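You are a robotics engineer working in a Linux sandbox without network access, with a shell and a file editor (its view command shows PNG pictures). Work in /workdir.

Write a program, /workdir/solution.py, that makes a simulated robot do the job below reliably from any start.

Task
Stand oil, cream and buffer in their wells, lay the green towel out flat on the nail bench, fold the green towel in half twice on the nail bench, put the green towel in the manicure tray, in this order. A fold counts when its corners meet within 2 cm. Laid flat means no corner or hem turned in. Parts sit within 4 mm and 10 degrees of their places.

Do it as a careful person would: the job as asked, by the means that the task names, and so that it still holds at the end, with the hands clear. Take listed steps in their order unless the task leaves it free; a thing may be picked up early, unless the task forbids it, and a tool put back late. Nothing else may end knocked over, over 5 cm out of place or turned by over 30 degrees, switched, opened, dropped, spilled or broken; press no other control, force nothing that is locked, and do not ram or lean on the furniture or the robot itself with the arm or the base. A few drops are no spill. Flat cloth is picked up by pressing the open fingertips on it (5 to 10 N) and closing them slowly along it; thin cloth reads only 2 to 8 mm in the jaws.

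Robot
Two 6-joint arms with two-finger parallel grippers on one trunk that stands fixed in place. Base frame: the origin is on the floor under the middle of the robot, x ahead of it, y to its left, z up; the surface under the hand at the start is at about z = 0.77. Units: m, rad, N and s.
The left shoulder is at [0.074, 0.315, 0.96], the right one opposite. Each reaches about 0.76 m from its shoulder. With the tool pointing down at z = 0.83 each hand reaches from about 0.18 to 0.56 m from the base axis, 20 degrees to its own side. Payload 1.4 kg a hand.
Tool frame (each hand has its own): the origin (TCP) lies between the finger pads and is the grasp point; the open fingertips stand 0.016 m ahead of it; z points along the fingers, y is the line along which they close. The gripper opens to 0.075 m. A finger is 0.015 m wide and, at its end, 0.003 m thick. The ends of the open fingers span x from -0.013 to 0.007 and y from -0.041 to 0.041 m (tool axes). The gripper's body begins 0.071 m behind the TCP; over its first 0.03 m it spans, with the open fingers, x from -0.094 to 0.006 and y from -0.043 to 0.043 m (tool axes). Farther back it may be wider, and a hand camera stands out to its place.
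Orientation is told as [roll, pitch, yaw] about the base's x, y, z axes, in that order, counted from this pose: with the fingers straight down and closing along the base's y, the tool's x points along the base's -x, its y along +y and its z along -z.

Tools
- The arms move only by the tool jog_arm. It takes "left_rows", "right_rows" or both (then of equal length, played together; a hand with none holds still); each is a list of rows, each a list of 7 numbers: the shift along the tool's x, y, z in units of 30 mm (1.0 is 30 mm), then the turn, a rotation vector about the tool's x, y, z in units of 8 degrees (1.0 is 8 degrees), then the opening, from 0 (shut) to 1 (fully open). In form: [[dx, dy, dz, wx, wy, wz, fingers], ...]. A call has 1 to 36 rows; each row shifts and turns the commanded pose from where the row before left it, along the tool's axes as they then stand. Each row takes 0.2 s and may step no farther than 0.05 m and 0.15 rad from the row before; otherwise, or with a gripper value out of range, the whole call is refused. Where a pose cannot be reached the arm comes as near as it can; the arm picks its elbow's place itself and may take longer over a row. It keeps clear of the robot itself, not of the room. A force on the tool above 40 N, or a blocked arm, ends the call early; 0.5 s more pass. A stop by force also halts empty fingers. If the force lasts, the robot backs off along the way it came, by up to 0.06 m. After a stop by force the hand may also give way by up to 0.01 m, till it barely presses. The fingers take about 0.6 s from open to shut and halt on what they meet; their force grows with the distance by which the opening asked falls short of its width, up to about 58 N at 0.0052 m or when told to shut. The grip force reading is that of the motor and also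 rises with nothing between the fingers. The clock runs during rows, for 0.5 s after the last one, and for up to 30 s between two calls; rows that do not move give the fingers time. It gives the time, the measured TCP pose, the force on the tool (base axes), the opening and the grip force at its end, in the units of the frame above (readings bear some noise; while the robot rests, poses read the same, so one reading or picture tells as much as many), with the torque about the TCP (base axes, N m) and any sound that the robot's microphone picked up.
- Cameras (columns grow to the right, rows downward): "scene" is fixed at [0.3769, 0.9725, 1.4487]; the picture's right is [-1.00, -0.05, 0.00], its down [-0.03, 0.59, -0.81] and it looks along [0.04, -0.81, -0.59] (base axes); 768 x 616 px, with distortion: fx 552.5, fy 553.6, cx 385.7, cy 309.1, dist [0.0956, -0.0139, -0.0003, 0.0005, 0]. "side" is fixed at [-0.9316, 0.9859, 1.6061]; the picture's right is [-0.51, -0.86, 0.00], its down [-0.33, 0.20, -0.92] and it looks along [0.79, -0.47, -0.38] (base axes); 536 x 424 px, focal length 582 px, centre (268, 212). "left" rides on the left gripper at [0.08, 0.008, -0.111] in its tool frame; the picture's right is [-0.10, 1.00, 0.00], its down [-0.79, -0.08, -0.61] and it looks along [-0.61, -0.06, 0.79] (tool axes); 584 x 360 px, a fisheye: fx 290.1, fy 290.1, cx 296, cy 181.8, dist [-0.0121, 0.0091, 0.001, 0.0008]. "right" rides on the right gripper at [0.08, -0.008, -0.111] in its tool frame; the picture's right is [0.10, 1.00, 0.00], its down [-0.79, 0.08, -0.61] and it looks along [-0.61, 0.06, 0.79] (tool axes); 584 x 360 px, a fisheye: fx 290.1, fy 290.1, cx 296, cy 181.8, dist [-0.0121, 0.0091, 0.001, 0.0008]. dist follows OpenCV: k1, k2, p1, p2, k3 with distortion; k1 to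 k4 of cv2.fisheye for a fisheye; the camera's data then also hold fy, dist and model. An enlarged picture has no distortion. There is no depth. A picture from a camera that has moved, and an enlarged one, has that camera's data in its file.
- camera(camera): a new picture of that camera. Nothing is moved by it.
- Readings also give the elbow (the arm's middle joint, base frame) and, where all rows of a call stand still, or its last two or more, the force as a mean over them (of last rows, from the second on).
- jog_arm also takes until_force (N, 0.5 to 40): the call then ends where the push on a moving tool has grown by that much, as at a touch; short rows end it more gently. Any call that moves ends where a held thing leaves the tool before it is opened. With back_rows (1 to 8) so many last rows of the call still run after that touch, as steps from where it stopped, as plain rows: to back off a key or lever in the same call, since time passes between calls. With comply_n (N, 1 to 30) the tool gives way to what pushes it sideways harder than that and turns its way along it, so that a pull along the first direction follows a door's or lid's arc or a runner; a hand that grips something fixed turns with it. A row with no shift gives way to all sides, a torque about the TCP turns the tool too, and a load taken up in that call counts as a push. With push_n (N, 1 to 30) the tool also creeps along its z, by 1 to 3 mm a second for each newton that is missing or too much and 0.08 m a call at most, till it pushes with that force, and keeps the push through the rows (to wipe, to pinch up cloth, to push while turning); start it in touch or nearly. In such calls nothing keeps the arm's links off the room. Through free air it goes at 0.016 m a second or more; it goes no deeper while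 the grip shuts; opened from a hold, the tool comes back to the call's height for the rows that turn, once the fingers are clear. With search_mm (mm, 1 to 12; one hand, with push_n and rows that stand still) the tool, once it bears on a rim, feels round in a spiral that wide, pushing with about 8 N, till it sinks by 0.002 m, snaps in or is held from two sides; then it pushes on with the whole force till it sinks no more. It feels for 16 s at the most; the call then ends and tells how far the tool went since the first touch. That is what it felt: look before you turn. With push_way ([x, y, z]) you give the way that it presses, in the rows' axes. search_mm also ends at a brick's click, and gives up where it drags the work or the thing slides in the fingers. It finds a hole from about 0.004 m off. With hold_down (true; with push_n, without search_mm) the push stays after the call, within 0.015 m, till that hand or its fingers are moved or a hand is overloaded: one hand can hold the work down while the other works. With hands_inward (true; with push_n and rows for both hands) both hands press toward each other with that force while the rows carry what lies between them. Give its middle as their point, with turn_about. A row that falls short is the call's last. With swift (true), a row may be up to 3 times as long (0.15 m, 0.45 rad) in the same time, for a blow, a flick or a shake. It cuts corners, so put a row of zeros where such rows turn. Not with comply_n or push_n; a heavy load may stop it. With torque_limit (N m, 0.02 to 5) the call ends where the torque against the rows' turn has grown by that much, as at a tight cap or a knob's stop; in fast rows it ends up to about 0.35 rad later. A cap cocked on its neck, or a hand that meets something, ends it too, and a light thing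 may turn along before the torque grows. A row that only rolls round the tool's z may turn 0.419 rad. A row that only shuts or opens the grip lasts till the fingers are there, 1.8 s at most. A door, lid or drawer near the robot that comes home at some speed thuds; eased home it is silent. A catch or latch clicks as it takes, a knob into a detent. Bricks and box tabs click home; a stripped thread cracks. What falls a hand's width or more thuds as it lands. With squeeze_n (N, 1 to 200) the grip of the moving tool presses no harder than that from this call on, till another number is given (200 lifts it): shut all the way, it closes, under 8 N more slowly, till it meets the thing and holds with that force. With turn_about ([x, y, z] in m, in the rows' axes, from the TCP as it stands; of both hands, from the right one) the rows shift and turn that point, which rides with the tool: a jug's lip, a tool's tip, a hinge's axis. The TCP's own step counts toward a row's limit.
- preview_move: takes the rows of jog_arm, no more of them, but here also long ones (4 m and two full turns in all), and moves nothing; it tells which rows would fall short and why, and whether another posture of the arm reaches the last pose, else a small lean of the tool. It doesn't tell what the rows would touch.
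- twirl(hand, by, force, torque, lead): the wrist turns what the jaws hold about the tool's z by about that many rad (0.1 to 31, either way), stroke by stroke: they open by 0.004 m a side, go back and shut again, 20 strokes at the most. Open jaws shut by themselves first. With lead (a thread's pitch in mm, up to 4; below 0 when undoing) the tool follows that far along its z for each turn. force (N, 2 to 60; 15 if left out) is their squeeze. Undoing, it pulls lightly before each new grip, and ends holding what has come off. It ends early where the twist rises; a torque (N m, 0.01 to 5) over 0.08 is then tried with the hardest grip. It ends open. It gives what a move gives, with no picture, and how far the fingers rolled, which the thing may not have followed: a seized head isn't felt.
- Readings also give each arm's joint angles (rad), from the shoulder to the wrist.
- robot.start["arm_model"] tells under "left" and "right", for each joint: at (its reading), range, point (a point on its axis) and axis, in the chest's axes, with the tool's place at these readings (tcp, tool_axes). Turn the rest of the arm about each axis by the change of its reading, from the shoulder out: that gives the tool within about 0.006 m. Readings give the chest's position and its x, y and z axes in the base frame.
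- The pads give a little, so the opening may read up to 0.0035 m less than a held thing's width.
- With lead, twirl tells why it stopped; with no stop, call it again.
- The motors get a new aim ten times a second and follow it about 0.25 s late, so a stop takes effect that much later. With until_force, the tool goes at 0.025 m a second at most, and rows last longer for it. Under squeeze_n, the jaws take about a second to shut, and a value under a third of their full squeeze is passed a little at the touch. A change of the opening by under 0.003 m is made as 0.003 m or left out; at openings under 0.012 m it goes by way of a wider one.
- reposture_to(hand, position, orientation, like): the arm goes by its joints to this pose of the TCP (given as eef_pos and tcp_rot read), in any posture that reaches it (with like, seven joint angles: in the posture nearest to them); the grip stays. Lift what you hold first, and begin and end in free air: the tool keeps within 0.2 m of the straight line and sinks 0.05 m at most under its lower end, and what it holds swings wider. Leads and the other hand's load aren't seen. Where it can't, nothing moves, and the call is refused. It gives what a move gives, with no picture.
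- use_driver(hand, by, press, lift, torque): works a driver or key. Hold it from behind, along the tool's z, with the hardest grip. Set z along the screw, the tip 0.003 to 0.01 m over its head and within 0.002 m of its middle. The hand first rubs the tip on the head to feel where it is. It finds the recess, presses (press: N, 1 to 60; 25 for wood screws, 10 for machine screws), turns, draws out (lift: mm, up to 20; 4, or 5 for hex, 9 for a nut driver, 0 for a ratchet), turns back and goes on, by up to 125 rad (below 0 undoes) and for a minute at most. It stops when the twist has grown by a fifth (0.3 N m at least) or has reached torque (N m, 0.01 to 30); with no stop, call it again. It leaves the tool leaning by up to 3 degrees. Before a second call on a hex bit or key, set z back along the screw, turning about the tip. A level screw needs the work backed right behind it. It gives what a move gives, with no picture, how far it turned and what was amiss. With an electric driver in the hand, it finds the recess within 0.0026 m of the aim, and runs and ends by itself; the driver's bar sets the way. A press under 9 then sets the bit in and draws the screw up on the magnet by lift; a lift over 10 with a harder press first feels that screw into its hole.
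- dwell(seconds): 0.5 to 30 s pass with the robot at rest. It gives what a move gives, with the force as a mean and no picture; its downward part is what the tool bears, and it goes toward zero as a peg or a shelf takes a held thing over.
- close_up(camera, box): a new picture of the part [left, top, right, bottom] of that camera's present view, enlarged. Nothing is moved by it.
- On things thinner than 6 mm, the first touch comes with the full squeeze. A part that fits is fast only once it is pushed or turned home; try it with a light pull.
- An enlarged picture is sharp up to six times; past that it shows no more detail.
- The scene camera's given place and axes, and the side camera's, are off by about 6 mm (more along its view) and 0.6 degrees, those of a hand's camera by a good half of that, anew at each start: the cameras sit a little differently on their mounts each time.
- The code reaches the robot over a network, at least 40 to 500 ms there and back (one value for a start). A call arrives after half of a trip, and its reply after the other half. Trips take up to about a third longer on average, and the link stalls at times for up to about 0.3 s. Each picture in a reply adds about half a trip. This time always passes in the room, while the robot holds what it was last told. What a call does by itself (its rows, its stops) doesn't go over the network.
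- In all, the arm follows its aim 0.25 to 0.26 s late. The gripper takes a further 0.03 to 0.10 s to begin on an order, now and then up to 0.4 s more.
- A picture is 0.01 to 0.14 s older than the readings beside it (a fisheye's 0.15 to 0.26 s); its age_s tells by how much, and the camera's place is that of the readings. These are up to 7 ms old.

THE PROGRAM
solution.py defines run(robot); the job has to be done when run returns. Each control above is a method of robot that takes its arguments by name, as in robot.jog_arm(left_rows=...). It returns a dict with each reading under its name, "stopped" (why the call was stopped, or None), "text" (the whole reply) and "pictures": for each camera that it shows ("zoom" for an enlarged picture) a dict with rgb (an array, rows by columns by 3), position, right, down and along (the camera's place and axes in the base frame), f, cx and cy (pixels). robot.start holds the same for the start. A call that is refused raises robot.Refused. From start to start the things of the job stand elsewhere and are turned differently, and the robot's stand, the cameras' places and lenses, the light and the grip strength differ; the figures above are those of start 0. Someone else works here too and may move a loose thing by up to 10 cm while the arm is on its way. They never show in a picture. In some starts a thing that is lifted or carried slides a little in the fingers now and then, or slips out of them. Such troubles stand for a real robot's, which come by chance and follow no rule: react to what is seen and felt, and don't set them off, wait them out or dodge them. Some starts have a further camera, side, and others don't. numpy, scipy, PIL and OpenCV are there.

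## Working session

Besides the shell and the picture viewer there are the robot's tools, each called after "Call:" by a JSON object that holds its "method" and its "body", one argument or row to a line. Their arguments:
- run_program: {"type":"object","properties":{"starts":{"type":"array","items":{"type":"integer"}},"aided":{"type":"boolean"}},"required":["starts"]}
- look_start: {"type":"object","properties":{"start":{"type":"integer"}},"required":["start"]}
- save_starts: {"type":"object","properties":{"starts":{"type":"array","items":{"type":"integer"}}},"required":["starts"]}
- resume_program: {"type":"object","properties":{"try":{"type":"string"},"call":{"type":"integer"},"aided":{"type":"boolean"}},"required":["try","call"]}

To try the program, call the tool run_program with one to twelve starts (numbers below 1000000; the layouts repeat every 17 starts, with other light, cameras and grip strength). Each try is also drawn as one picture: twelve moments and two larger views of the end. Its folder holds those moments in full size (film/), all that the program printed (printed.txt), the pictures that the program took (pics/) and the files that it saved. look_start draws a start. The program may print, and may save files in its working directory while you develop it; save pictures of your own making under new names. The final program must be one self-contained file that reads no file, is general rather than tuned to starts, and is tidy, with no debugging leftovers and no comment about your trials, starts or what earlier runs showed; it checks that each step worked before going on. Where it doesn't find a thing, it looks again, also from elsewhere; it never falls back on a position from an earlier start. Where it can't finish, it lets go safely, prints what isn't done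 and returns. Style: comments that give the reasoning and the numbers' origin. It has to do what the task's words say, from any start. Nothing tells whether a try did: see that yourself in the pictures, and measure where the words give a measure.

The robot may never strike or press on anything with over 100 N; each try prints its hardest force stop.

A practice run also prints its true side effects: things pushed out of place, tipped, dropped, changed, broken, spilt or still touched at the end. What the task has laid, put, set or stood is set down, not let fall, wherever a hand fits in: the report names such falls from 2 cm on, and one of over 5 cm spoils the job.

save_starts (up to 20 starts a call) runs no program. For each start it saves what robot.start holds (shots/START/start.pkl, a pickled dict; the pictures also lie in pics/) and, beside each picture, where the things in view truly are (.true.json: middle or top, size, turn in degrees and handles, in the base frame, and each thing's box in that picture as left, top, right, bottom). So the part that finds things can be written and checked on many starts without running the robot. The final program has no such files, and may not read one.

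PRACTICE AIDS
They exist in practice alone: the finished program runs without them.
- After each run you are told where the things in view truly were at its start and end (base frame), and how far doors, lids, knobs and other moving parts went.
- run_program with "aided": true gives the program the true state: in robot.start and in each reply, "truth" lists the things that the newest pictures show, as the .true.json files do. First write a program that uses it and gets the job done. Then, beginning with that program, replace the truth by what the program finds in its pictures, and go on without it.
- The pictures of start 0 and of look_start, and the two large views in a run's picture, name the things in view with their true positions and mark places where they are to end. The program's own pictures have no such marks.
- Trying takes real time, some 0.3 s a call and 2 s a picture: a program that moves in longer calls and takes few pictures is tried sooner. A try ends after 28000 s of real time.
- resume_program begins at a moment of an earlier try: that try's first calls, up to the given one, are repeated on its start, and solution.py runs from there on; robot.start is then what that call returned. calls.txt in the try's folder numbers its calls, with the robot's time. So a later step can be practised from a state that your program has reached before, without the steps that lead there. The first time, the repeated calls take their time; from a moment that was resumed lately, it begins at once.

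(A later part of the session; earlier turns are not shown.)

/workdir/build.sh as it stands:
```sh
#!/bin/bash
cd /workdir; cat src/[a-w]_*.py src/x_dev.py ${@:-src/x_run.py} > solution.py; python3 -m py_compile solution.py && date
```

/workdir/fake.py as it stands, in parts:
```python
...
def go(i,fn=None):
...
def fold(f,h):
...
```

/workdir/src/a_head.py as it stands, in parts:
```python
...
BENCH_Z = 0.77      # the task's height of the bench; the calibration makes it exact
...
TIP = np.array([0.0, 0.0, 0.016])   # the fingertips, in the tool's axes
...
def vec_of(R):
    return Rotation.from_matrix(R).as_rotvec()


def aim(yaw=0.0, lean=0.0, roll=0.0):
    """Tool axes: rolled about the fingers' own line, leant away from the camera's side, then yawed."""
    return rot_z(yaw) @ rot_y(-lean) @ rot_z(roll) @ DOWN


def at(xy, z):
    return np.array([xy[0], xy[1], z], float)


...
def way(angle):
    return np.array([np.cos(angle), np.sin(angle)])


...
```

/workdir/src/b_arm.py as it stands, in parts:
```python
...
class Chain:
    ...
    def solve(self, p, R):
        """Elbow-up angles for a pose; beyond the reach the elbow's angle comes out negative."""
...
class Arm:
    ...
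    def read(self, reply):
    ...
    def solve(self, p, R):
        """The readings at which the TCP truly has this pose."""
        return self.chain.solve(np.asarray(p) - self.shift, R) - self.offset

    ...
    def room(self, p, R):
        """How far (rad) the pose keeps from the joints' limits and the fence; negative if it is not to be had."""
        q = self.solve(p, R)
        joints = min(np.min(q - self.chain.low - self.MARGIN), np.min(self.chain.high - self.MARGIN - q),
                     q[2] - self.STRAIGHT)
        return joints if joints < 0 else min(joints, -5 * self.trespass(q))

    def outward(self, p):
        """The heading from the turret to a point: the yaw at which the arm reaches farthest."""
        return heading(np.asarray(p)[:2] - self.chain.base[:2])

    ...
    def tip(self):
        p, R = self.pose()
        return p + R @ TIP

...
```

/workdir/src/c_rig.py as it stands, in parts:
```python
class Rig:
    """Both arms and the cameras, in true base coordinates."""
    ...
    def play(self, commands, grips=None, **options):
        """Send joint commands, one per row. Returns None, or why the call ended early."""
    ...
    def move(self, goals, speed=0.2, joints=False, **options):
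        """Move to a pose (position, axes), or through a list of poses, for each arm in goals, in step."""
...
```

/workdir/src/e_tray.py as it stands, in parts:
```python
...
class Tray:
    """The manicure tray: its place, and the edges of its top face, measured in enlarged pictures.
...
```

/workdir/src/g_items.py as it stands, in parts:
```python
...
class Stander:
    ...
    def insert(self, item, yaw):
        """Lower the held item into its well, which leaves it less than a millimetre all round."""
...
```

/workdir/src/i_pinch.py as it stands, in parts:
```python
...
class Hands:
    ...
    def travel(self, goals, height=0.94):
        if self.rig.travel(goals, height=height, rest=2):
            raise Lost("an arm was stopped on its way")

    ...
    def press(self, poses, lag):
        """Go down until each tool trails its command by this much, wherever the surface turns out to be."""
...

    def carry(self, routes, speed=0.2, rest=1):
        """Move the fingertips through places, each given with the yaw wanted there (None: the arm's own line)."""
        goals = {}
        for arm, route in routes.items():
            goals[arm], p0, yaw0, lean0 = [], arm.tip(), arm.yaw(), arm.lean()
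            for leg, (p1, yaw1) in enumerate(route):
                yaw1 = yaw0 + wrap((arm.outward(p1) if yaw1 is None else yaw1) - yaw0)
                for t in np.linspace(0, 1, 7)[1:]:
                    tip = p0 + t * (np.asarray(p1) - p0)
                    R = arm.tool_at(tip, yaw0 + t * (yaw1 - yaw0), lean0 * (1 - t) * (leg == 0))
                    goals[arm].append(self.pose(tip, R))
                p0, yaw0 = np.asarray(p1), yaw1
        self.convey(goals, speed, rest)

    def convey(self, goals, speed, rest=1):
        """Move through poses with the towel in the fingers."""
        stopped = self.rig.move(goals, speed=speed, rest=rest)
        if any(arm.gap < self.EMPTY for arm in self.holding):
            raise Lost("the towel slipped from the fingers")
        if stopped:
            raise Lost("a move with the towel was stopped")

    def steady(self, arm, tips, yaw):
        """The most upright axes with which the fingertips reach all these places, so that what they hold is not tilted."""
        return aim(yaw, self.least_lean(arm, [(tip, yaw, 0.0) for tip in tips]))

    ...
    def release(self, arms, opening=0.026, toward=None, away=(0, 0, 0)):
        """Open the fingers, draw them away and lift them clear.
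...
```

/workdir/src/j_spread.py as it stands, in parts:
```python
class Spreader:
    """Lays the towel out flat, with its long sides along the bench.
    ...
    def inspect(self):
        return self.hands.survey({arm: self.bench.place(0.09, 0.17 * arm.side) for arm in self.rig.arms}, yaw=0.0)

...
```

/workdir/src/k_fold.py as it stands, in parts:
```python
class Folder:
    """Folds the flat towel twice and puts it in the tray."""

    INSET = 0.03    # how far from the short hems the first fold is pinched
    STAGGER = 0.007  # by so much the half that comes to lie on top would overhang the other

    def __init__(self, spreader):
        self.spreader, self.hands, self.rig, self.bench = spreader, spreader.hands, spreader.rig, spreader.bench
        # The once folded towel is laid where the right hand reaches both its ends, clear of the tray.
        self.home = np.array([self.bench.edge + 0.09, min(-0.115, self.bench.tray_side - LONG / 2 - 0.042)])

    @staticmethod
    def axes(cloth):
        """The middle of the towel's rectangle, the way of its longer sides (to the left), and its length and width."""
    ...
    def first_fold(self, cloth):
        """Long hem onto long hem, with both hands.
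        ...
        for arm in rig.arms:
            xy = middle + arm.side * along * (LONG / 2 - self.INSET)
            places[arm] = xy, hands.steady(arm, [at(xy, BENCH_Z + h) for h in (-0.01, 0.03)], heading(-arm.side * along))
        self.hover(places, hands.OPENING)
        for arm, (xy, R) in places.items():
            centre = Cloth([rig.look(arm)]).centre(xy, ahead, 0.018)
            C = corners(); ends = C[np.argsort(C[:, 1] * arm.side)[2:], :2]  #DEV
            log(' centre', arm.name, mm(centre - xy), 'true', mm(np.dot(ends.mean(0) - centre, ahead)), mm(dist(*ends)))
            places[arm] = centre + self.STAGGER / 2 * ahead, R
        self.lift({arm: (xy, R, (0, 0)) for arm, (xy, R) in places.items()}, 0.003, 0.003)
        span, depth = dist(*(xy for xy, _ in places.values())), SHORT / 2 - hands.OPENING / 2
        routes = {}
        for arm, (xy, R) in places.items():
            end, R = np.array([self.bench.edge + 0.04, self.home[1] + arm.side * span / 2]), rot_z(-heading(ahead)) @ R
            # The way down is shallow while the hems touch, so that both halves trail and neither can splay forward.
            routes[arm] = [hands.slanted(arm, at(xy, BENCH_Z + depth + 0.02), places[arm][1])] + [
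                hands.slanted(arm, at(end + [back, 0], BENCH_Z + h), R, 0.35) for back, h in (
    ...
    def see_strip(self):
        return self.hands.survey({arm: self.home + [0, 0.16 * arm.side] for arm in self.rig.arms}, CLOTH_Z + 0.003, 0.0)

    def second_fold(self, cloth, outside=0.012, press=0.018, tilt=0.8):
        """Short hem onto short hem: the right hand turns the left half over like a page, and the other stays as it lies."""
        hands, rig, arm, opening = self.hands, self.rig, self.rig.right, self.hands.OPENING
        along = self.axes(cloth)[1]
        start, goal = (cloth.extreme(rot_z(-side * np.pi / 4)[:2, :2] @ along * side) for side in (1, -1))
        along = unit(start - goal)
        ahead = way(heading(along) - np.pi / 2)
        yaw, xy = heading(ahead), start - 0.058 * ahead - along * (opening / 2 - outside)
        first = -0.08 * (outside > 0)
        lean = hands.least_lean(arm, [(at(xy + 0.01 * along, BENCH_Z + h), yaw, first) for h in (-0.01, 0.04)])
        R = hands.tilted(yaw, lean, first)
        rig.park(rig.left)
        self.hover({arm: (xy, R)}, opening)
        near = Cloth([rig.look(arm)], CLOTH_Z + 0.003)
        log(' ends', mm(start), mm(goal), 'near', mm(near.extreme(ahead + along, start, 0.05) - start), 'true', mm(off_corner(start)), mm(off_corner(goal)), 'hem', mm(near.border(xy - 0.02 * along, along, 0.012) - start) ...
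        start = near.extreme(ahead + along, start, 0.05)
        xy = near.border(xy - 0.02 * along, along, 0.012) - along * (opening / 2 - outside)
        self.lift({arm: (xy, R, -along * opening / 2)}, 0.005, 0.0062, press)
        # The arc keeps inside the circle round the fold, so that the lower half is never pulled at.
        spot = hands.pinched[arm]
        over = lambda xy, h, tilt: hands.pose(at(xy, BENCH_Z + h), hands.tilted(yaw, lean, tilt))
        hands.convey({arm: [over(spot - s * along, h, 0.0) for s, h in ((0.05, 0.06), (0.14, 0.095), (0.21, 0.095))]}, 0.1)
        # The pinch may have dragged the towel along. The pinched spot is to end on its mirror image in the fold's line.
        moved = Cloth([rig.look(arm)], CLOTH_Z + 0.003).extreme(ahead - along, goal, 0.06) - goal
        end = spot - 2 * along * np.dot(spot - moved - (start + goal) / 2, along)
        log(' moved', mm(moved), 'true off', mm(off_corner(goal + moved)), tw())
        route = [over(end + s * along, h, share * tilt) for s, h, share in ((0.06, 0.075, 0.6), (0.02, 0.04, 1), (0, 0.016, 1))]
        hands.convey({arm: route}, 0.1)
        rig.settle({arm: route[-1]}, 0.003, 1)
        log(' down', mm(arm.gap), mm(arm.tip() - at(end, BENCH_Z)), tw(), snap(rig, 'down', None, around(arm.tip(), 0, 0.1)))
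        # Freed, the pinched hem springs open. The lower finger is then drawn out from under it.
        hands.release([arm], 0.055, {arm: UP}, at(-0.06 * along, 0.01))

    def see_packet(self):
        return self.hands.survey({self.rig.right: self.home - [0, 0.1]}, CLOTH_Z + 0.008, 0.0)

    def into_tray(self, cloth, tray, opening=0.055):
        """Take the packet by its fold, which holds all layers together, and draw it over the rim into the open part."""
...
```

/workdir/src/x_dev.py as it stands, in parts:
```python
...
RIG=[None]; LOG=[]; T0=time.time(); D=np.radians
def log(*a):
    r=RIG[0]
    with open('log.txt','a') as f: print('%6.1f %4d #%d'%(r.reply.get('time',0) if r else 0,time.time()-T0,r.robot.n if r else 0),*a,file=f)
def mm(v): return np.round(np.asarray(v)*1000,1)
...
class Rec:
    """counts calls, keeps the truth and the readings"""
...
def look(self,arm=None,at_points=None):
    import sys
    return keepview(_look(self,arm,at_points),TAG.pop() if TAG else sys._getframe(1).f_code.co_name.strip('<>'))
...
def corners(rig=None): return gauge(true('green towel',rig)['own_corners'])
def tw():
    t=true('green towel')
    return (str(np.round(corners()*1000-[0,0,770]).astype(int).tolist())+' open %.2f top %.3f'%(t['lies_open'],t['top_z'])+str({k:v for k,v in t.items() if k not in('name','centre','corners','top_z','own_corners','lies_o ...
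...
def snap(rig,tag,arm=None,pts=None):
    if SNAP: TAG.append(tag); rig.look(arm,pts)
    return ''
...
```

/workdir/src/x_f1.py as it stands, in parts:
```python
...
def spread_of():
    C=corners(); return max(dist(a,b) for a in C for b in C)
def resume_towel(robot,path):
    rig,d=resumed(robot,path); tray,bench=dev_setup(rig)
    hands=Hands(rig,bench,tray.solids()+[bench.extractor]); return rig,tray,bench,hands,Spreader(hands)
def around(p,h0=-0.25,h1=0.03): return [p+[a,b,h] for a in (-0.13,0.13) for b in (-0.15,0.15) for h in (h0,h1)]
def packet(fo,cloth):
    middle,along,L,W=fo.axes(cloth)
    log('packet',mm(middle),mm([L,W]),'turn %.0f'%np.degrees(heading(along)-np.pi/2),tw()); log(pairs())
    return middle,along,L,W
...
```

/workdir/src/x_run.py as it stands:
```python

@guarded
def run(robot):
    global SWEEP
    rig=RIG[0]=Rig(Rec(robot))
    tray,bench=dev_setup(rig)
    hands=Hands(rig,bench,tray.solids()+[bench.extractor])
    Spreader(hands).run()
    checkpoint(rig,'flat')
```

View /workdir/v/a.png

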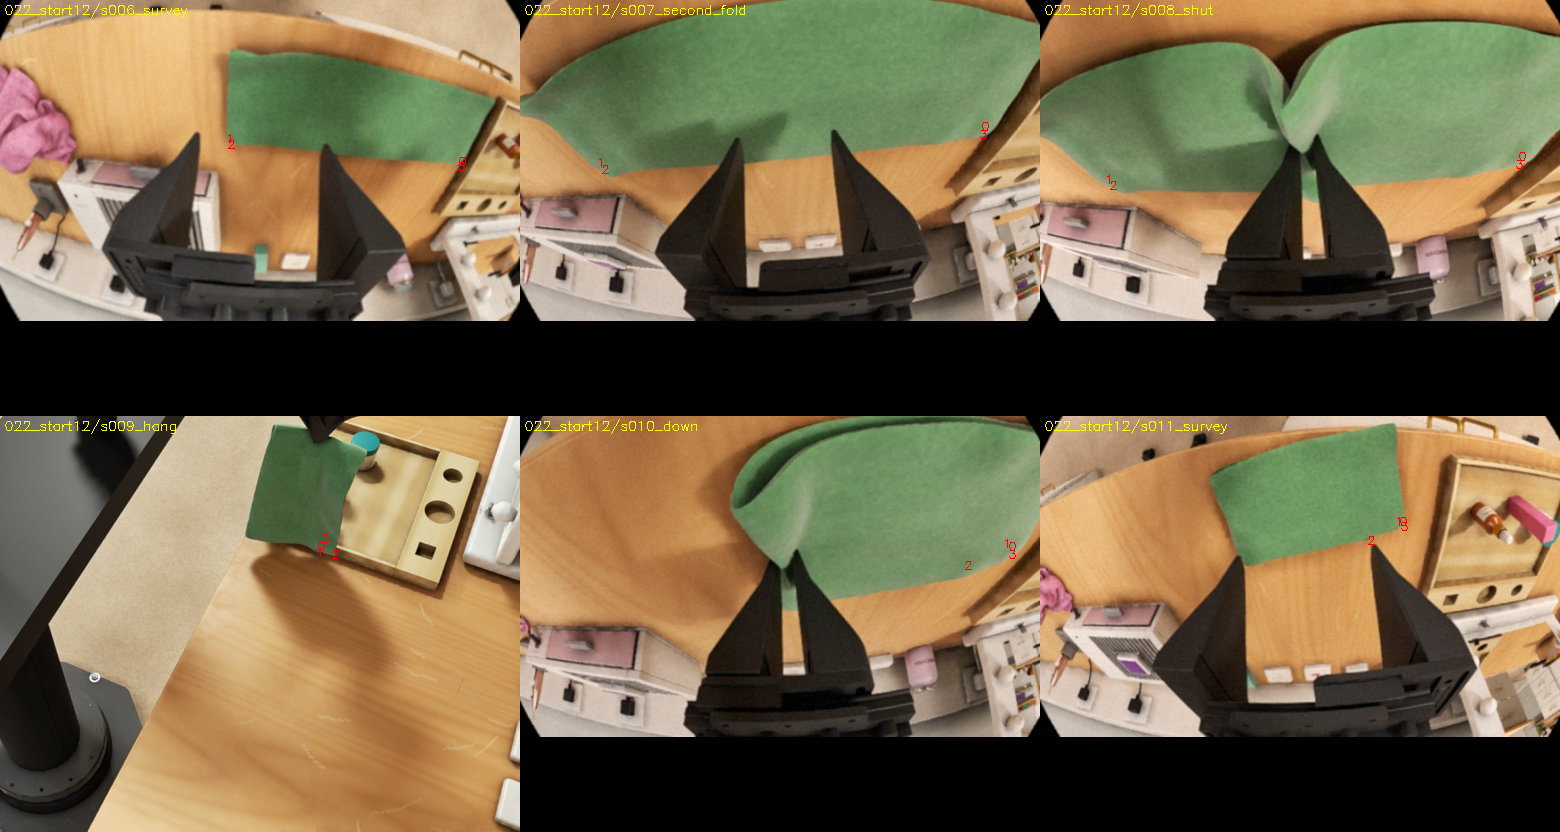

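```bash
cd /workdir; cut -c1-260 runs/023_*/log.txt | grep -E "packet|pairs|hangs|took|down|open|moved|enters|ends|shut" | tail -24; ls runs/023_start12/*.pkl | xargs -n1 basename | tr '\n' ' '
```

```text
 600.5 1177 #305  down 7.3 [[442, 42, 2], [476, 25, 63], [513, 39, 34], [504, 36, 61]] open 0.20 top 0.834
 609.1 1220 #310 packet [461.9  19.6] [231.8 147.1] turn -4 [[443, 41, 3], [514, 63, 35], [519, 98, 18], [522, 133, 3]] open 0.27 top 0.821
 609.1 1220 #310 pairs 03:[-79, -92, 0] 12:[-5, -35, 17] 01:[-71, -22, -32] 32:[3, 35, -15] max 121
 618.6 1244 #313  ends [516.4 129.7] [510.8 -94.5] near [-4.9 -2.2] true 6.8 151.8 hem [-73.5   0. ] [[443, 41, 3], [514, 63, 35], [519, 98, 18], [522, 133, 3]] open 0.27 top 0.821
 624.9 1271 #317  press right [3.9 2.2 7.4] [0.2 1.1 5.7] lean 39 yaw -2 open 48
 628.0 1288 #319  shut right [ 9.3 -8.9  7.8] 4.2 
 629.7 1296 #320  took [('right', np.float64(4.2))] [[451, 52, 3], [524, 66, 35], [531, 100, 19], [531, 133, 22]] open 0.25 top 0.818
 635.0 1343 #324  down 3.4 [-0.5  2.6 18.4] [[453, 34, 20], [511, -31, 38], [511, -32, 32], [521, -68, 44]] open 0.16 top 0.842  
 637.4 1363 #326  open [[461, 72, 8], [518, -5, 33], [519, -19, 29], [534, -29, 42]] open 0.19 top 0.842 
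 642.9 1385 #329 packet [455.3 -15.6] [209.8 149.3] turn -38 [[461, 72, 8], [518, -5, 32], [519, -19, 29], [533, -29, 43]] open 0.19 top 0.842
 642.9 1385 #329 pairs 03:[-72, 101, -35] 12:[-1, 14, 3] 01:[-57, 77, -24] 32:[14, -10, 14] max 129
 659.4 1455 #336  press left [ 2.9 -2.1  6. ] [ 1.6 -1.2  5.6] lean 19 yaw -39 open 55
 662.5 1486 #338  shut left [ -4.5 -16.2   2.5] 7.0 
 664.2 1499 #339  took [('left', np.float64(6.7))] [[481, 44, 34], [514, -38, 37], [513, -47, 32], [513, -57, 51]] open 0.19 top 0.838
 669.4 1547 #341  enters 6.2 [[460, 404, 70], [523, 344, 38], [525, 336, 32], [530, 320, 44]] open 0.19 top 0.866 
 671.6 1571 #343  down [488.2 470.4 793. ] [[462, 474, 28], [526, 401, 32], [527, 386, 32], [533, 381, 44]] open 0.21 top 0.842 
 677.4 1606 #347 packet [475.9 397. ] [213.2 160.7] turn 7 [[463, 493, 9], [526, 401, 33], [527, 386, 32], [533, 381, 45]] open 0.22 top 0.842
 677.4 1606 #347 pairs 03:[-70, 112, -36] 12:[-1, 15, 1] 01:[-63, 92, -24] 32:[6, -5, 13] max 137
 686.5 1663 #351  press left [-0.6  3.7 21.1] [-5.  -1.2 20.1] lean 2 yaw -83 open 70
 690.1 1713 #353  shut left [ 5.2  9.6 21.6] 16.8 
 692.1 1735 #354  took [('left', np.float64(15.4))] [[484, 496, 29], [513, 402, 29], [513, 387, 32], [518, 385, 40]] open 0.16 top 0.843
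 694.0 1765 #356  hangs 15.1 [475.  396.6 849.3] [[514, 493, 81], [500, 391, 54], [501, 378, 60], [507, 377, 69]] open 0.16 top 0.880 
 710.1 1901 #361 packet [464.6 403. ] [212.4 143.2] turn 19 [[467, 512, 10], [508, 389, 31], [515, 380, 34], [523, 381, 47]] open 0.22 top 0.834
 710.1 1901 #361 pairs 03:[-56, 131, -37] 12:[-7, 9, -3] 01:[-41, 123, -21] 32:[8, 1, 13] max 147
g006_oil.pkl g014_cream.pkl g017_cream.pkl g023_buffer.pkl s001_track_tray.pkl s002_look.pkl s003_genexpr.pkl s004_look.pkl s005_look.pkl s007_track_tray.pkl s008_look.pkl s009_track_tray.pkl s010_look.pkl s011_genexpr.pkl s012_look.pkl s013_look.pkl s015_look.pkl s016_look.pkl s018_track_tray.pkl s019_look.pkl s020_genexpr.pkl s021_look.pkl s022_look.pkl s024_track_tray.pkl s025_look.pkl s026_track_tray.pkl s027_look.pkl s028_survey.pkl s029_survey.pkl s030_first_fold.pkl s031_first_fold.pkl s032_survey.pkl s033_survey.pkl s034_second_fold.pkl s035_shut.pkl s036_down.pkl s037_down.pkl s038_open.pkl s039_survey.pkl s040_shut.pkl s041_survey.pkl s042_survey.pkl s043_second_fold.pkl s044_shut.pkl s045_down.pkl s046_down.pkl s047_open.pkl s048_survey.pkl s049_into_tray.pkl s050_shut.pkl s051_enter.pkl s052_down.pkl s053_survey.pkl s054_shut.pkl s055_hang.pkl s056_survey.pkl 
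```

```bash
cd /workdir; cat t_reach2.py | head -40; cat tools.py | head -30; cat fake.py | head -70
```

```text
import fake, numpy as np, solution as S, sys
def f(fk,h):
    B=h.bench; L,R=h.rig.arms
    def lean(arm,y,tilt,u,hs=(-0.01,0.04)):
        for a in np.arange(0,1.2,0.02):
            Rm=S.rot_x(tilt)@S.aim(0,a)
            if min(arm.room(*h.pose(np.array([B.edge+u,y,0.77+z]),Rm)) for z in hs)>0.02: return round(np.degrees(a))
    for home in (-0.09,-0.105,-0.12,-0.135,-0.15):
        print('edge %.3f home %.3f'%(B.edge,home),'R',[lean(R,home+0.2,t,0.098) for t in (0,-0.05,-0.1)],'L',[lean(L,home-0.045,t,0.085) for t in (-0.2,-0.25,-0.3,-0.35)])
    fk.trace.append(('left',B.place(0,0,0.3),S.aim(),0.07))
for i in (10,12,0): fake.go(i,f)
import json, pickle, numpy as np, cv2, glob, os
from PIL import Image
def loadpic(path):
    d=json.load(open(path[:-4]+'.json'))
    d={k:(np.array(v) if isinstance(v,list) else v) for k,v in d.items()}
    d['rgb']=np.array(Image.open(path).convert('RGB'))
    return d
def start(i): return pickle.load(open(f'/workdir/shots/{i}/start.pkl','rb'))
def truth(i):
    t=json.load(open(f'/workdir/shots/{i}/pics/000_scene.true.json'))['things']
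    return tdict(t)
def tdict(t):
    o={}
    for th in t:
        o[th['name']+('_top' if 'top' in th else '')]=th
    return o
def proj(p,X):
    X=np.asarray(X,float); sh=X.shape[:-1]; X=X.reshape(-1,3)
    R=np.array([p['right'],p['down'],p['along']]); c=(X-p['position'])@R.T
    m=p.get('model'); 
    if m=='fisheye':
        r=np.hypot(c[:,0],c[:,1]); th=np.arctan2(r,c[:,2]); k=p['dist']
        td=th*(1+k[0]*th**2+k[1]*th**4+k[2]*th**6+k[3]*th**8); x=c[:,0]/r*td; y=c[:,1]/r*td
    else:
        x=c[:,0]/c[:,2]; y=c[:,1]/c[:,2]
        if m=='radial':
            k=p['dist']; r2=x*x+y*y; g=1+k[0]*r2+k[1]*r2**2+k[4]*r2**3
            x,y=x*g+2*k[2]*x*y+k[3]*(r2+2*x*x), y*g+k[2]*(r2+2*y*y)+2*k[3]*x*y
    return np.stack([p['f']*x+p['cx'],p.get('fy',p['f'])*y+p['cy']],-1).reshape(sh+(2,))
def rectify(p,x0,x1,y0,y1,z,res):
"""A stand-in robot for dry runs: ideal kinematics, no physics. Pictures show a fixed green polygon."""
import sys, pickle, json, numpy as np, cv2, os
from scipy.spatial.transform import Rotation
import solution as S
GAP=[0.0045]
class Fake:
    class Refused(Exception): pass
    def __init__(s,i,poly=None):
        s.start=pickle.load(open(f'/workdir/shots/{i}/start.pkl','rb'))
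        s.truth=json.load(open(f'/workdir/shots/{i}/pics/000_scene.true.json'))['things']; s.start['truth']=s.truth
        s.arms={n:S.Arm(n,s.start) for n in S.HANDS}; s.cmd={n:a.reading for n,a in s.arms.items()}
        s.pose=dict(s.cmd); s.gap={n:0.075 for n in S.HANDS}; s.t=0; s.poly=poly; s.rel={}; s.trace=[]
        for n in S.HANDS:
            v=S.View(s.start['pictures'][n]); p,R=s.cmd[n]; s.rel[n]=(R.T@(v.p-p),R.T@v.R)
    def reply(s,**k):
        r=dict(stopped=None,time=s.t,truth=s.truth,**k)
        for n,(p,R) in s.pose.items():
            ch=s.arms[n].chain; q=ch.solve(p,R); a=np.zeros(7); a[ch.USED]=(q-ch.zero)*ch.sign
            r.update({n+'_eef_pos':list(p),n+'_tcp_rot':list(Rotation.from_matrix(R@S.DOWN.T).as_euler('xyz')),n+'_joint angles':list(a),n+'_opening':s.gap[n],n+'_contact_force':[0,0,0],n+'_moment':[0,0,0]})
        return r
    def jog_arm(s,**k):
        for n in S.HANDS:
            rows=k.get(n+'_rows')
            if not rows: continue
            assert len(rows)<=36
            ch=s.arms[n].chain; q=ch.solve(*s.pose[n])
            for r in rows:
                p,R=s.cmd[n]; assert np.linalg.norm(r[:3])*0.03<=0.05 and np.linalg.norm(r[3:6])*np.radians(8)<=0.15 and 0<=r[6]<=1,r
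                s.cmd[n]=(p+R@np.array(r[:3])*0.03,R@S.rot_vec(np.radians(8)*np.array(r[3:6])))
                c=ch.solve(*s.cmd[n])-S.Arm.SAG; q=np.clip(q,c-S.Arm.PLAY,c+S.Arm.PLAY)
                p,R=ch.pose(q); p[2]+=max(0,0.773-(p+R@S.TIP)[2]); s.pose[n]=(p,R); s.gap[n]=max(GAP[0],r[6]*0.075); s.trace.append((n,p,R,s.gap[n]))
        s.t+=0.2*max(len(k.get(n+'_rows') or []) for n in S.HANDS)+0.7
        return s.reply()
    def dwell(s,seconds): s.t+=seconds; return s.reply()
    def shot(s,n):
        pic=dict(s.start['pictures'][n])
        if n!='scene':
            p,R=s.pose[n]; pic['position']=p+R@s.rel[n][0]; pic['right'],pic['down'],pic['along']=(R@s.rel[n][1]).T
        v=S.View(pic); im=np.empty_like(v.rgb); im[:]=(200,150,90)
        P=np.concatenate([np.linspace(a,b,30) for a,b in zip(s.poly,np.roll(s.poly,-1,0))]); 
        cv2.fillPoly(im,[(np.clip(v.project(np.c_[P,np.full(len(P),0.773)]),-3e3,3e3)*16).astype(np.int32)],(80,130,80),cv2.LINE_AA,4); pic['rgb']=im; return pic
    def camera(s,camera): return dict(pictures={camera:s.shot(camera)},truth=s.truth)
    def close_up(s,camera,box): return dict(pictures={'zoom':s.shot(camera)},truth=s.truth)
def go(i,fn=None):
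    os.makedirs('/tmp/fk',exist_ok=True); os.chdir('/tmp/fk'); os.system('rm -f /tmp/fk/*')
    f=Fake(i); b=[t for t in f.truth if t['name']=='nail bench'][0]['top']; tr=[t for t in f.truth if t['name']=='manicure tray'][0]
    e=b[0]-0.215; m=min((tr['centre'][1]-0.145+b[1]-0.26)/2,b[1]-0.02)
    f.poly=np.array([[e+0.02,m-0.2],[e+0.29,m-0.2],[e+0.29,m+0.2],[e+0.02,m+0.2]])
    S.keepview=lambda v,t:v; S.SNAP=False
    rig=S.RIG[0]=S.Rig(S.Rec(f)); tray=S.Tray(tr['centre'][:2],np.radians(tr['yaw'])); B=S.Bench.__new__(S.Bench); B.edge,B.middle,B.mirror_end,B.tray_side=e,m,b[1]+0.26,tray.box(0)[:,1].min()
    B.extractor=S.Solid([e+0.33,b[1]-0.41],0.845,(0.11,0.153))
    for a in rig.arms: a.fence=np.array([tray.p[0]+0.158,B.mirror_end])
    hands=S.Hands(rig,B,tray.solids()+[B.extractor]); f.tray=tray
    fn(f,hands)
    cl=min((S.clearance(S.hand_points(p,R,g),hands.solids),n,tuple(np.round(p-B.place(0,0),2))) for n,p,R,g in f.trace[::2]); print(' clear',cl,'time',round(f.t))
def step(name,fn,*a):
    try: return fn(*a)
    except S.Trouble as t:
        import traceback; print('  ',name,repr(t),[(f.name,f.lineno) for f in traceback.extract_tb(t.__traceback__)][1:])
def spread(f,h):
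    sp=S.Spreader(h); L,R=h.rig.arms; P=f.poly
    step('grab',sp.grab,h.overview()); d=step('drag',sp.drag); step('rel',h.release,[R])
    c=step('insp',sp.inspect); print('  flat',sp.is_flat(c)); step('near',h.pinch,c,sp.near_hem(c))
    step('out',sp.lay_outward,0.36,0.224,0.28); step('more',h.stretched,0.36,[(0.32,0.025)]); step('out2',sp.lay_outward,0.29,0.258,0.3); step('in',sp.lay_inward)
    step('corner',sp.take_corner,c); step('long',sp.take_long_hem)
def rect(x0,x1,y0,y1): return np.array([[x0,y0],[x1,y0],[x1,y1],[x0,y1]])
def fold(f,h):
    GAP[0]=0.008
    sp=S.Spreader(h); fo=S.Folder(sp); c=step('insp',sp.inspect); marks=[len(f.trace)]
    step('f1',fo.first_fold,c); marks.append(len(f.trace)); x,y=fo.home
```

```bash
cd /workdir
cat > src/x_pv.py <<'E'

@guarded
def run(robot):
    rig=RIG[0]=Rig(Rec(robot)); L,R=rig.arms
    def rows(arm,poses):
        p0,R0=arm.reading; out=[]
        for p,Rm in poses:
            out.append([*(R0.T@(p-p0)/0.03).tolist(),*(np.degrees(vec_of(R0.T@Rm))/8).tolist(),0.64]); p0,R0=p,Rm
        return out
    def pose(tip,Rm): return np.array(tip)-Rm@TIP,Rm
    def least(arm,tip,yaw,l0):
        for l in np.arange(l0,1.3,0.02):
            if arm.room(*pose(tip,aim(yaw,l)))>0.02: return l
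        return 1.3
    first=True
    def probe(name,f):
        nonlocal first
        ds=np.arange(0.30,0.05,-0.01); P=[f(d) for d in ds]
        ok=[min(L.room(*a),R.room(*b))>0 for a,b in P]
        pre={L:[pose([0.35,0.25,0.9],aim(0,0.2))],R:[pose([0.35,-0.3,0.9],aim(0,0.2))]}
        a,b=P[0]
        pre[L].append((a[0]+[0,0.12,0.02],a[1])); pre[R].append((b[0]+[0,-0.12,0.02],b[1]))
        try: r=robot.preview_move(left_rows=rows(L,pre[L]+[p[0] for p in P]),right_rows=rows(R,pre[R]+[p[1] for p in P]))
        except robot.Refused as e: log(name,'refused',e); return
        log(name,'room',''.join('.x'[not o] for o in ok),r['text'][:420].replace('\n',' | '))
    for z in (0.78,):
        for lean in (0.0,0.3,0.55,0.75):
            probe('A z%.2f lean%.2f'%(z,lean),lambda d:(pose([0.47,-0.04+d/2,z],aim(-np.pi/2,lean)),pose([0.47,-0.04-d/2,z],aim(np.pi/2,lean))))
        probe('A0 z%.2f'%z,lambda d:(pose([0.47,-0.04+d/2,z],aim(0,0.2)),pose([0.47,-0.04-d/2,z],aim(0,0.2))))
        for ln in (0.3,0.75):
            probe('B Lnear lean%.2f'%ln,lambda d:(pose([0.36,-0.05,z],aim(0,ln)),pose([0.36+d,-0.05,z],aim(0,least(R,[0.36+d,-0.05,z],0,0)))))
            probe('B Rnear lean%.2f'%ln,lambda d:(pose([0.36+d,-0.0,z],aim(0,least(L,[0.36+d,0,z],0,0))),pose([0.36,-0.0,z],aim(0,ln))))
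        for lf in (0,0.3):
            probe('C Lnear far%.1f'%lf,lambda d:(pose([0.34,-0.1,z],aim(0,0.75)),pose([0.34+d,-0.1,z],aim(np.pi*0.999,lf))))
        for th in (0.5,0.8,1.1):
          for lean in (0.3,0.7):
            w=np.array([-np.sin(th),np.cos(th),0]); c=np.array([0.46,-0.05,z])
            probe('D th%.1f lean%.1f'%(th,lean),lambda d:(pose(c+w*d/2,aim(-np.pi/2+th,lean)),pose(c-w*d/2,aim(np.pi/2+th,lean*0.4))))
E
./build.sh src/x_pv.py
```

```text
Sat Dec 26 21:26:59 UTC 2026
```

Call:
{"method": "run_program", "body": {
  "starts": [12],
  "aided": true
}}

```text
start 12: the program ran to its end; ended at 4 s after 17 calls; force stops 0; side effects: none; picture: runs/025_start12/film.png
truly, at the start (base frame, m): manicure tray middle [0.517, 0.395, 0.781], turned -90.0 degrees; cuticle oil middle [0.457, 0.32, 0.817], turned -80.0 degrees; hand cream middle [0.472, 0.465, 0.799], turned -105.0 degrees; nail buffer middle [0.442, 0.39, 0.821], turned -78.0 degrees; green towel middle [0.471, -0.302, 0.796], its own corners [[0.513, -0.245, 0.773], [0.363, -0.262, 0.773], [0.385, -0.25, 0.81], [0.585, -0.409, 0.791]], 24% lying open; nail bench top [0.572, 0.065, 0.77], turned -90.0 degrees; manicure tray top [0.487, 0.395, 0.776], turned -90.0 degrees
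truly, at the end (base frame, m): manicure tray middle [0.517, 0.395, 0.781], turned -90.0 degrees; cuticle oil middle [0.457, 0.32, 0.817], turned -80.0 degrees; hand cream middle [0.472, 0.465, 0.799], turned -105.0 degrees; nail buffer middle [0.442, 0.39, 0.821], turned -78.0 degrees; green towel middle [0.471, -0.302, 0.796], its own corners [[0.513, -0.245, 0.773], [0.363, -0.262, 0.773], [0.385, -0.25, 0.81], [0.585, -0.409, 0.791]], 24% lying open; nail bench top [0.572, 0.065, 0.77], turned -90.0 degrees; manicure tray top [0.487, 0.395, 0.776], turned -90.0 degrees
```

```bash
cd /workdir; cut -c14-500 runs/025_start12/log.txt
```

```text
0 A z0.78 lean0.00 room ....................xxxxx left hand would fall short: row 25, 26, 27 (row 25: the arm can't take that pose from this posture; short by 0.006 m and 0.0 rad; no clear posture reaches the last pose from here; it does with the tool turned by [-0.524, 0.0, 0.0] rad about the base axes) | right hand would fall short: row 11 (row 11: the arm would meet the other arm; short by 0.005 m and 0.0 rad; another posture of the arm reaches the last pose)
0 A z0.78 lean0.30 room ......................... left hand would fall short: row 22 (row 22: the arm would meet the other arm; short by 0.005 m and 0.0 rad; another posture of the arm reaches the last pose)
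0 A z0.78 lean0.55 room ......................... every row is in reach
0 A z0.78 lean0.75 room ......................... every row is in reach
0 A0 z0.78 room ......................... right hand would fall short: row 20 (row 20: the arm would meet the other arm; short by 0.005 m and 0.0 rad; another posture of the arm reaches the last pose)
0 B Lnear lean0.30 room ......................... left hand would fall short: row 3, 4, 5, 6 (row 3: the arm would meet the other arm; short by 0.006 m and 0.0 rad; no clear posture reaches the last pose from here; it does with the tool turned by [-0.506, 0.0, -0.157] rad about the base axes) | right hand would fall short: row 14, 15, 21, 25, 26, 27 (row 14: the arm would meet the other arm; short by 0.006 m and 0.017 rad; another posture of the arm reaches the last p
0 B Rnear lean0.30 room ......................... left hand would fall short: row 3, 4, 5, 6, 7, 8, 9, 22, 23, 24, 25, 26, 27 (row 3: the arm would meet the other arm; short by 0.01 m and 0.0 rad; another posture of the arm reaches the last pose)
0 B Lnear lean0.75 room ......................... every row is in reach
0 B Rnear lean0.75 room ......................... every row is in reach
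0 C Lnear far0.0 room xxxxxxxxxxxxxxxxxxxxxxxxx right hand would fall short: row 2, 3, 4, 5, 6, 7, 8, 9, 10, 11, 12, 13, 14, 15, 16, 17, 18, 19, 20, 21, 22, 23, 24, 25, 26, 27 (row 2: joint 6 at its end (1 is at the shoulder); short by 0.091 m and 0.908 rad; no clear posture reaches the last pose from here)
0 C Lnear far0.3 room xxxxxxxxxxxxxxxxxxxxxxxxx right hand would fall short: row 2, 3, 4, 5, 6, 7, 8, 9, 10, 11, 12, 13, 14, 15, 16, 17, 18, 19, 20, 21, 22, 23, 24, 25, 26, 27 (row 2: joint 4 at its end (1 is at the shoulder); short by 0.108 m and 1.03 rad; no clear posture reaches the last pose from here)
0 D th0.5 lean0.3 room ......................... left hand would fall short: row 19 (row 19: the arm would meet the other arm; short by 0.003 m and 0.0 rad; no clear posture reaches the last pose from here; it does with the tool turned by [-0.122, 0.227, -0.07] rad about the base axes)
0 D th0.5 lean0.7 room ......................... right hand would fall short: row 2 (row 2: joint 6 at its end (1 is at the shoulder); short by 0.004 m and 0.052 rad; another posture of the arm reaches the last pose)
0 D th0.8 lean0.3 room xxxxxxx.................. left hand would fall short: row 19 (row 19: the arm would meet the other arm; short by 0.003 m and 0.0 rad; no clear posture reaches the last pose from here; it does with the tool turned by [-0.175, 0.175, -0.07] rad about the base axes) | right hand would fall short: row 2, 3 (row 2: joint 6 at its end (1 is at the shoulder); short by 0.023 m and 0.227 rad; another posture of the arm reaches the last pose)
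0 D th0.8 lean0.7 room xxxxxxxxxxxxxx........... right hand would fall short: row 2, 3, 4, 5, 6, 7, 8 (row 2: joint 6 at its end (1 is at the shoulder); short by 0.03 m and 0.279 rad; another posture of the arm reaches the last pose)
0 D th1.1 lean0.3 room xxxxxxxxxxxxxxxxxxxxxxxxx left hand would fall short: row 24 (row 24: the arm would meet the other arm; short by 0.007 m and 0.0 rad; no clear posture reaches the last pose from here; it does with the tool turned by [-0.454, 0.227, -0.157] rad about the base axes) | right hand would fall short: row 2, 3, 4, 5, 6, 7, 8, 9, 10, 11, 12, 13, 14, 15, 16, 17, 18, 19, 20, 21, 22, 23, 24, 25, 26, 27 (row 2: joint 6 at its end (1 is at the shoulder); sh
0 D th1.1 lean0.7 room xxxxxxxxxxxxxxxxxxxxxxxxx right hand would fall short: row 2, 3, 4, 5, 6, 7, 8, 9, 10, 11, 12, 13, 14, 15, 16, 17, 18, 19, 20, 21, 22, 23, 24, 25, 26, 27 (row 2: joint 6 at its end (1 is at the shoulder); short by 0.054 m and 0.541 rad; no clear posture reaches the last pose from here; it does with the tool turned by [0.157, -0.489, -0.105] rad about the base axes)
0 end
```

```bash
cd /workdir
python3 - <<'E'
import re
s=open('src/i_pinch.py').read()
s=s.replace('''    def carry(self, routes''','''    def stroke(self, arm, xy, shift, R, z, lag):
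        """Set the shut fingertips lightly on the towel and slide its top layer by a shift."""
        rig = self.rig
        arm.grip = 0.05
        rig.move({arm: self.pose(at(xy, z + 0.02), R)}, speed=0.15)
        above = arm.q
        self.press({arm: self.pose(at(xy, z), R)}, lag)
        sides, goal = np.sign(arm.q - above), arm.tip()[:2] + shift
        log(' pressed', mm(arm.tip() - at(xy, BENCH_Z)), arm.force, tw())
        for _ in range(4):
            miss = goal - arm.tip()[:2]
            if np.linalg.norm(miss) < 0.0025:
                break
            p, axes = arm.pose()
            step = arm.solve(p + at(miss, 0), axes) - arm.q
            # A joint that turns back has to be told past its play first, or the push would change instead.
            turned = np.where(abs(step) > 0.005, np.sign(step), sides)
            back, sides = 0.8 * arm.PLAY * (turned - sides), turned
            rig.play({arm: [arm.command + back * min(2 * t, 1) + step * t for t in np.linspace(0, 1, 6)[1:]]})
            log('  slid', mm(arm.tip() - at(goal, BENCH_Z)), arm.force, tw())
        rig.move({arm: self.pose(arm.tip() + [0, 0, 0.04], R)}, speed=0.1)

    def carry(self, routes''')
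open('src/i_pinch.py','w').write(s)
s=open('src/k_fold.py').read()
s=s.replace('''    STAGGER = 0.007  # by so much the half that comes to lie on top would overhang the other
''','''    STAGGER = {"left": -0.0027, "right": 0.0018}
''')
s=s.replace("centre + self.STAGGER / 2 * ahead, R","centre + self.STAGGER[arm.name] * ahead, R")
s=s.replace("start - 0.058 * ahead","start - 0.055 * ahead")
s=s.replace("0.005, 0.0062, press)","0.005, 0.0057, press)")
a=s.index("        hands.convey({arm: [over(spot - s"); b=s.index("        hands.convey({arm: route}, 0.1)")
s=s[:a]+'''        # By as much as the hand fell short of its sweep, the towel has been dragged to the left.
        dragged = opening / 2 - np.dot(xy - spot, along)
        end = goal + along * (dragged + 0.028) + ahead * (np.dot(spot - start, ahead) - 0.004)
        log(' dragged', mm(dragged), tw())
        route = [over(spot - s * along, h, 0.0) for s, h in ((0.05, 0.06), (0.14, 0.095), (0.21, 0.095))] + [
            over(end + s * along, h, share * tilt) for s, h, share in ((0.06, 0.075, 0.6), (0.02, 0.04, 1), (0, 0.016, 1))]
'''+s[b:]
s=s.replace(", tw(), snap(rig, 'down', None, around(arm.tip(), 0, 0.1)))",", tw())")
open('src/k_fold.py','w').write(s)
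s=open('src/x_f1.py').read()
s=s[:s.index('@guarded')]+'''
def corner_views(fo,oblique=False):
    hands,rig,arm=fo.hands,fo.rig,fo.rig.right; C=corners(); c=C[np.argmin(C[:,2]),:2]+[-0.03,0.02]
    for yaw,lean,back in ((0,0.0,0.0),(np.pi/2,0.25,0.16))[:1+oblique]:
        for more in np.arange(0,0.8,0.05):
            R=aim(yaw,lean+more); p=at(c-way(yaw)*back,BENCH_Z+0.22)-R@[0.08,0,-0.111]
            if arm.room(p,R)>0.02: break
        arm.grip=1.0; hands.travel({arm:(p,R)},0)
        TAG.append('corner'); rig.look(arm,[at(c+[a,b],BENCH_Z+0.01) for a in (-0.11,0.07) for b in (-0.06,0.11)])
    log('corners',rel())
def layers():
    C=corners(); return C[LAY[0]]
LAY=[None]
def rel():
    L=layers(); return np.round(1000*(L-L[0])).astype(int)[1:].tolist(),'base',mm(L[0]),'max %.0f'%(1000*spread_of())
@guarded
def run(robot):
    global SNAP
    rig,tray,bench,hands,sp=resume_towel(robot,'/workdir/runs/018_start12/ck_laid3.pkl')
    fo=Folder(sp); arm=rig.right
    fo.first_fold(sp.inspect()); cloth=fo.see_strip(); packet(fo,cloth)
    C=corners(); r=np.argsort(C[:,1]); a,b=r[:2][np.argsort(C[r[:2],2])],r[2:][np.argsort(-C[r[2:],2])]; LAY[0]=np.r_[a,b]; log('layers',LAY[0])
    for args in ((0.012,0.018),(0.008,0.026)):
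        try: fo.second_fold(cloth,*args); break
        except Lost as e:
            log('LOST',e)
            hands.convey({arm:[hands.pose(at(hands.pinched[arm],BENCH_Z+0.008),arm.pose()[1])]},0.1) if arm.gap>hands.EMPTY else None
            hands.release([arm],0.048,{arm:(0,1,0)}); cloth=fo.see_strip(); packet(fo,cloth)
    corner_views(fo,True)
    lag=0.007
    for k in range(4):
        L=layers(); shift=L[0,:2]+[0.004,0.005]-L[3,:2]; log('want',mm(shift),'lag',lag)
        if np.linalg.norm(shift)<0.005 and L[3,2]<BENCH_Z+0.022: break
        xy=L[3,:2]+[-0.03,0.025]; shift*=min(1,0.025/np.linalg.norm(shift))
        R=hands.steady(arm,[at(xy,BENCH_Z+h) for h in (-0.01,0.05)],0.0)
        hands.stroke(arm,xy,shift,R,BENCH_Z+0.012,lag); corner_views(fo)
        if np.dot(layers()[3,:2]-L[3,:2],shift)<0.3*shift@shift: lag+=0.004
    corner_views(fo,True)
    cloth=fo.see_packet(); packet(fo,cloth)
    if spread_of()<0.06:
        SNAP=True
        cloth=fo.into_tray(cloth,Tray(tray.p[:2]-[0,0.26],tray.yaw)); packet(fo,cloth); log('corners',rel())
'''
open('src/x_f1.py','w').write(s)
E
./build.sh src/x_f1.py; sed -n 70,100p fake.py
```

```text
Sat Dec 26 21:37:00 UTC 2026
    step('f1',fo.first_fold,c); marks.append(len(f.trace)); x,y=fo.home
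    f.poly=rect(x-0.07,x+0.07,y-0.207,y+0.207); c=fo.see_strip(); step('f2',fo.second_fold,c); marks.append(len(f.trace))
    if EXP: step('f2e',fo.second_fold,c,0.012)
    f.poly=rect(x-0.07,x+0.07,y-0.207,y+0.005); c=fo.see_packet()
    if EXP: step('unfold',S.unfold,fo,c)
    step('tray',fo.into_tray,c,f.tray); marks.append(len(f.trace))
    if EXP:
        x,y=f.tray.to_base(f.tray.OPEN_MIDDLE)[:2]; f.poly=rect(x-0.07,x+0.07,y-0.1,y+0.1); step('C',S.exp_C,fo,h.rig.left,h.survey({h.rig.left:np.array([x,y])}),0.07,0.034,0.776,f.tray)
    print('  lean',[[round(np.degrees(fn([np.arccos(-R[2,2]) for n,p,R,g in f.trace[a:b] if g<0.01] or [0]))) for fn in (min,max)] for a,b in zip(marks,marks[1:])],end='')
EXP=int(os.environ.get('EXP',0))
if __name__=='__main__':
    for i in map(int,sys.argv[2:]): print('start',i,end=''); go(i,globals()[sys.argv[1]])
```

```bash
cd /workdir; cat > /tmp/t1.py <<'E'
import sys; sys.path.insert(0,'/workdir')
import fake, solution as S, numpy as np
def f(fk,h):
    fake.fold(fk,h)
    fo=S.Folder(S.Spreader(h)); arm=h.rig.right; x,y=fo.home
    S.corners=lambda rig=None: np.array([[x+.07,y-.2,.773],[x+.07,y-.2,.777],[x+.07,y-.2,.781],[x+.07,y-.18,.79]]); S.LAY[0]=np.arange(4)
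    S.corner_views(fo,True); xy=np.array([x+.04,y-.16])
    h.stroke(arm,xy,np.array([0.01,-0.015]),h.steady(arm,[S.at(xy,0.77+z) for z in (-0.01,0.05)],0.0),0.773,0.007); print(open('log.txt').read()[-900:])
fake.go(12,f)
E
python3 /tmp/t1.py 2>&1 | cut -c1-200
```

```text
  lean [[0, 22], [27, 52], [25, 26]].] lean 20
  75.3    1 #36  press left [ 0.  -0.1  3. ] [0 0 0] lean 25 yaw 0 open 55
  78.4    1 #37  shut left [  1.9 -20.    3. ] 8.0 
  79.9    1 #38  took [('left', np.float64(8.0))] [[513, -245, 3], [363, -262, 3], [385, -250, 40], [585, -409, 21]] open 0.24 top 0.844
  85.4    1 #39  enters 8.0 [[513, -245, 3], [363, -262, 3], [385, -250, 40], [585, -409, 21]] open 0.24 top 0.844 
  87.3    1 #40  down [486.5 469.7 792. ] [[513, -245, 3], [363, -262, 3], [385, -250, 40], [585, -409, 21]] open 0.24 top 0.844 
 102.2    1 #48 corners ([[0, 0, 4], [0, 0, 8], [0, 20, 17]], 'base', array([ 517., -315.,  773.]), 'max 26')
 108.4    1 #50  pressed [0.4 0.  3. ] [0 0 0] [[517, -315, 3], [517, -315, 7], [517, -315, 11], [517, -295, 20]] open 0.24 top 0.844
 110.1    1 #51   slid [-0.9  1.   3. ] [0 0 0] [[517, -315, 3], [517, -315, 7], [517, -315, 11], [517, -295, 20]] open 0.24 top 0.844

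 clear (np.float64(0.003911468832105025), 'right', (np.float64(0.14), np.float64(-0.31), np.float64(0.02))) time 112
```

Call:
{"method": "resume_program", "body": {
  "try": "018_start12",
  "call": 130,
  "aided": true
}}

```text
start 12: the program ran to its end; ended at 480 s after 94 calls; force stops 0; side effects: none; picture: runs/026_start12/film.png
truly, at the start (base frame, m): manicure tray middle [0.517, 0.395, 0.781], turned -90.0 degrees; cuticle oil middle [0.457, 0.32, 0.817], turned -80.0 degrees; hand cream middle [0.472, 0.465, 0.799], turned -105.0 degrees; nail buffer middle [0.442, 0.39, 0.821], turned -78.0 degrees; green towel middle [0.471, -0.302, 0.796], its own corners [[0.513, -0.245, 0.773], [0.363, -0.262, 0.773], [0.385, -0.25, 0.81], [0.585, -0.409, 0.791]], 24% lying open; nail bench top [0.572, 0.065, 0.77], turned -90.0 degrees; manicure tray top [0.487, 0.395, 0.776], turned -90.0 degrees
truly, at the end (base frame, m): manicure tray middle [0.517, 0.395, 0.781], turned -90.0 degrees; cuticle oil middle [0.457, 0.32, 0.817], turned -80.0 degrees; hand cream middle [0.472, 0.465, 0.799], turned -105.0 degrees; nail buffer middle [0.442, 0.39, 0.821], turned -78.0 degrees; green towel middle [0.485, 0.138, 0.782], its own corners [[0.539, 0.056, 0.795], [0.523, 0.025, 0.773], [0.531, 0.026, 0.777], [0.534, 0.024, 0.791]], 27% lying open; nail bench top [0.572, 0.065, 0.77], turned -90.0 degrees; manicure tray top [0.487, 0.395, 0.776], turned -90.0 degrees; pink t-shirt middle [0.509, -0.559, 0.803], its own corners (two of the hem, then the upper outer ends) [[0.5, -0.479, 0.771], [0.51, -0.551, 0.771], [0.409, -0.607, 0.771], [0.581, -0.503, 0.771]], the middle of its top edge [0.484, -0.644, 0.775], 20% lying open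; make-up mirror switch middle [0.693, 0.415, 0.811], turned to -18.0 degrees (shut -18.0, open 18.0); blank swatch middle [0.452, -0.785, 0.777], turned -90.0 degrees; remover dispenser middle [0.842, 0.245, 0.817], turned -90.0 degrees; dust extractor switch middle [0.581, -0.44, 0.799], turned to -18.0 degrees (shut -18.0, open 18.0)
truly, parts that move: dust extractor drawer slides from 0 (shut) to 160 (open) mm: -0 at the start, -0 to -0 on the way, -0 at the end; dust extractor switch turns from -18 (shut) to 18 (open) degrees: -18 at the start, -18 to -18 on the way, -18 at the end; make-up mirror switch turns from -18 (shut) to 18 (open) degrees: -18 at the start, -18 to -18 on the way, -18 at the end; nail cupboard right door turns from 0 (shut) to 100 (open) degrees: 0 at the start, 0 to 0 on the way, 0 at the end; nail drill switch slides from 0 (shut) to 12 (open) mm: -0 at the start, -0 to -0 on the way, -0 at the end
```

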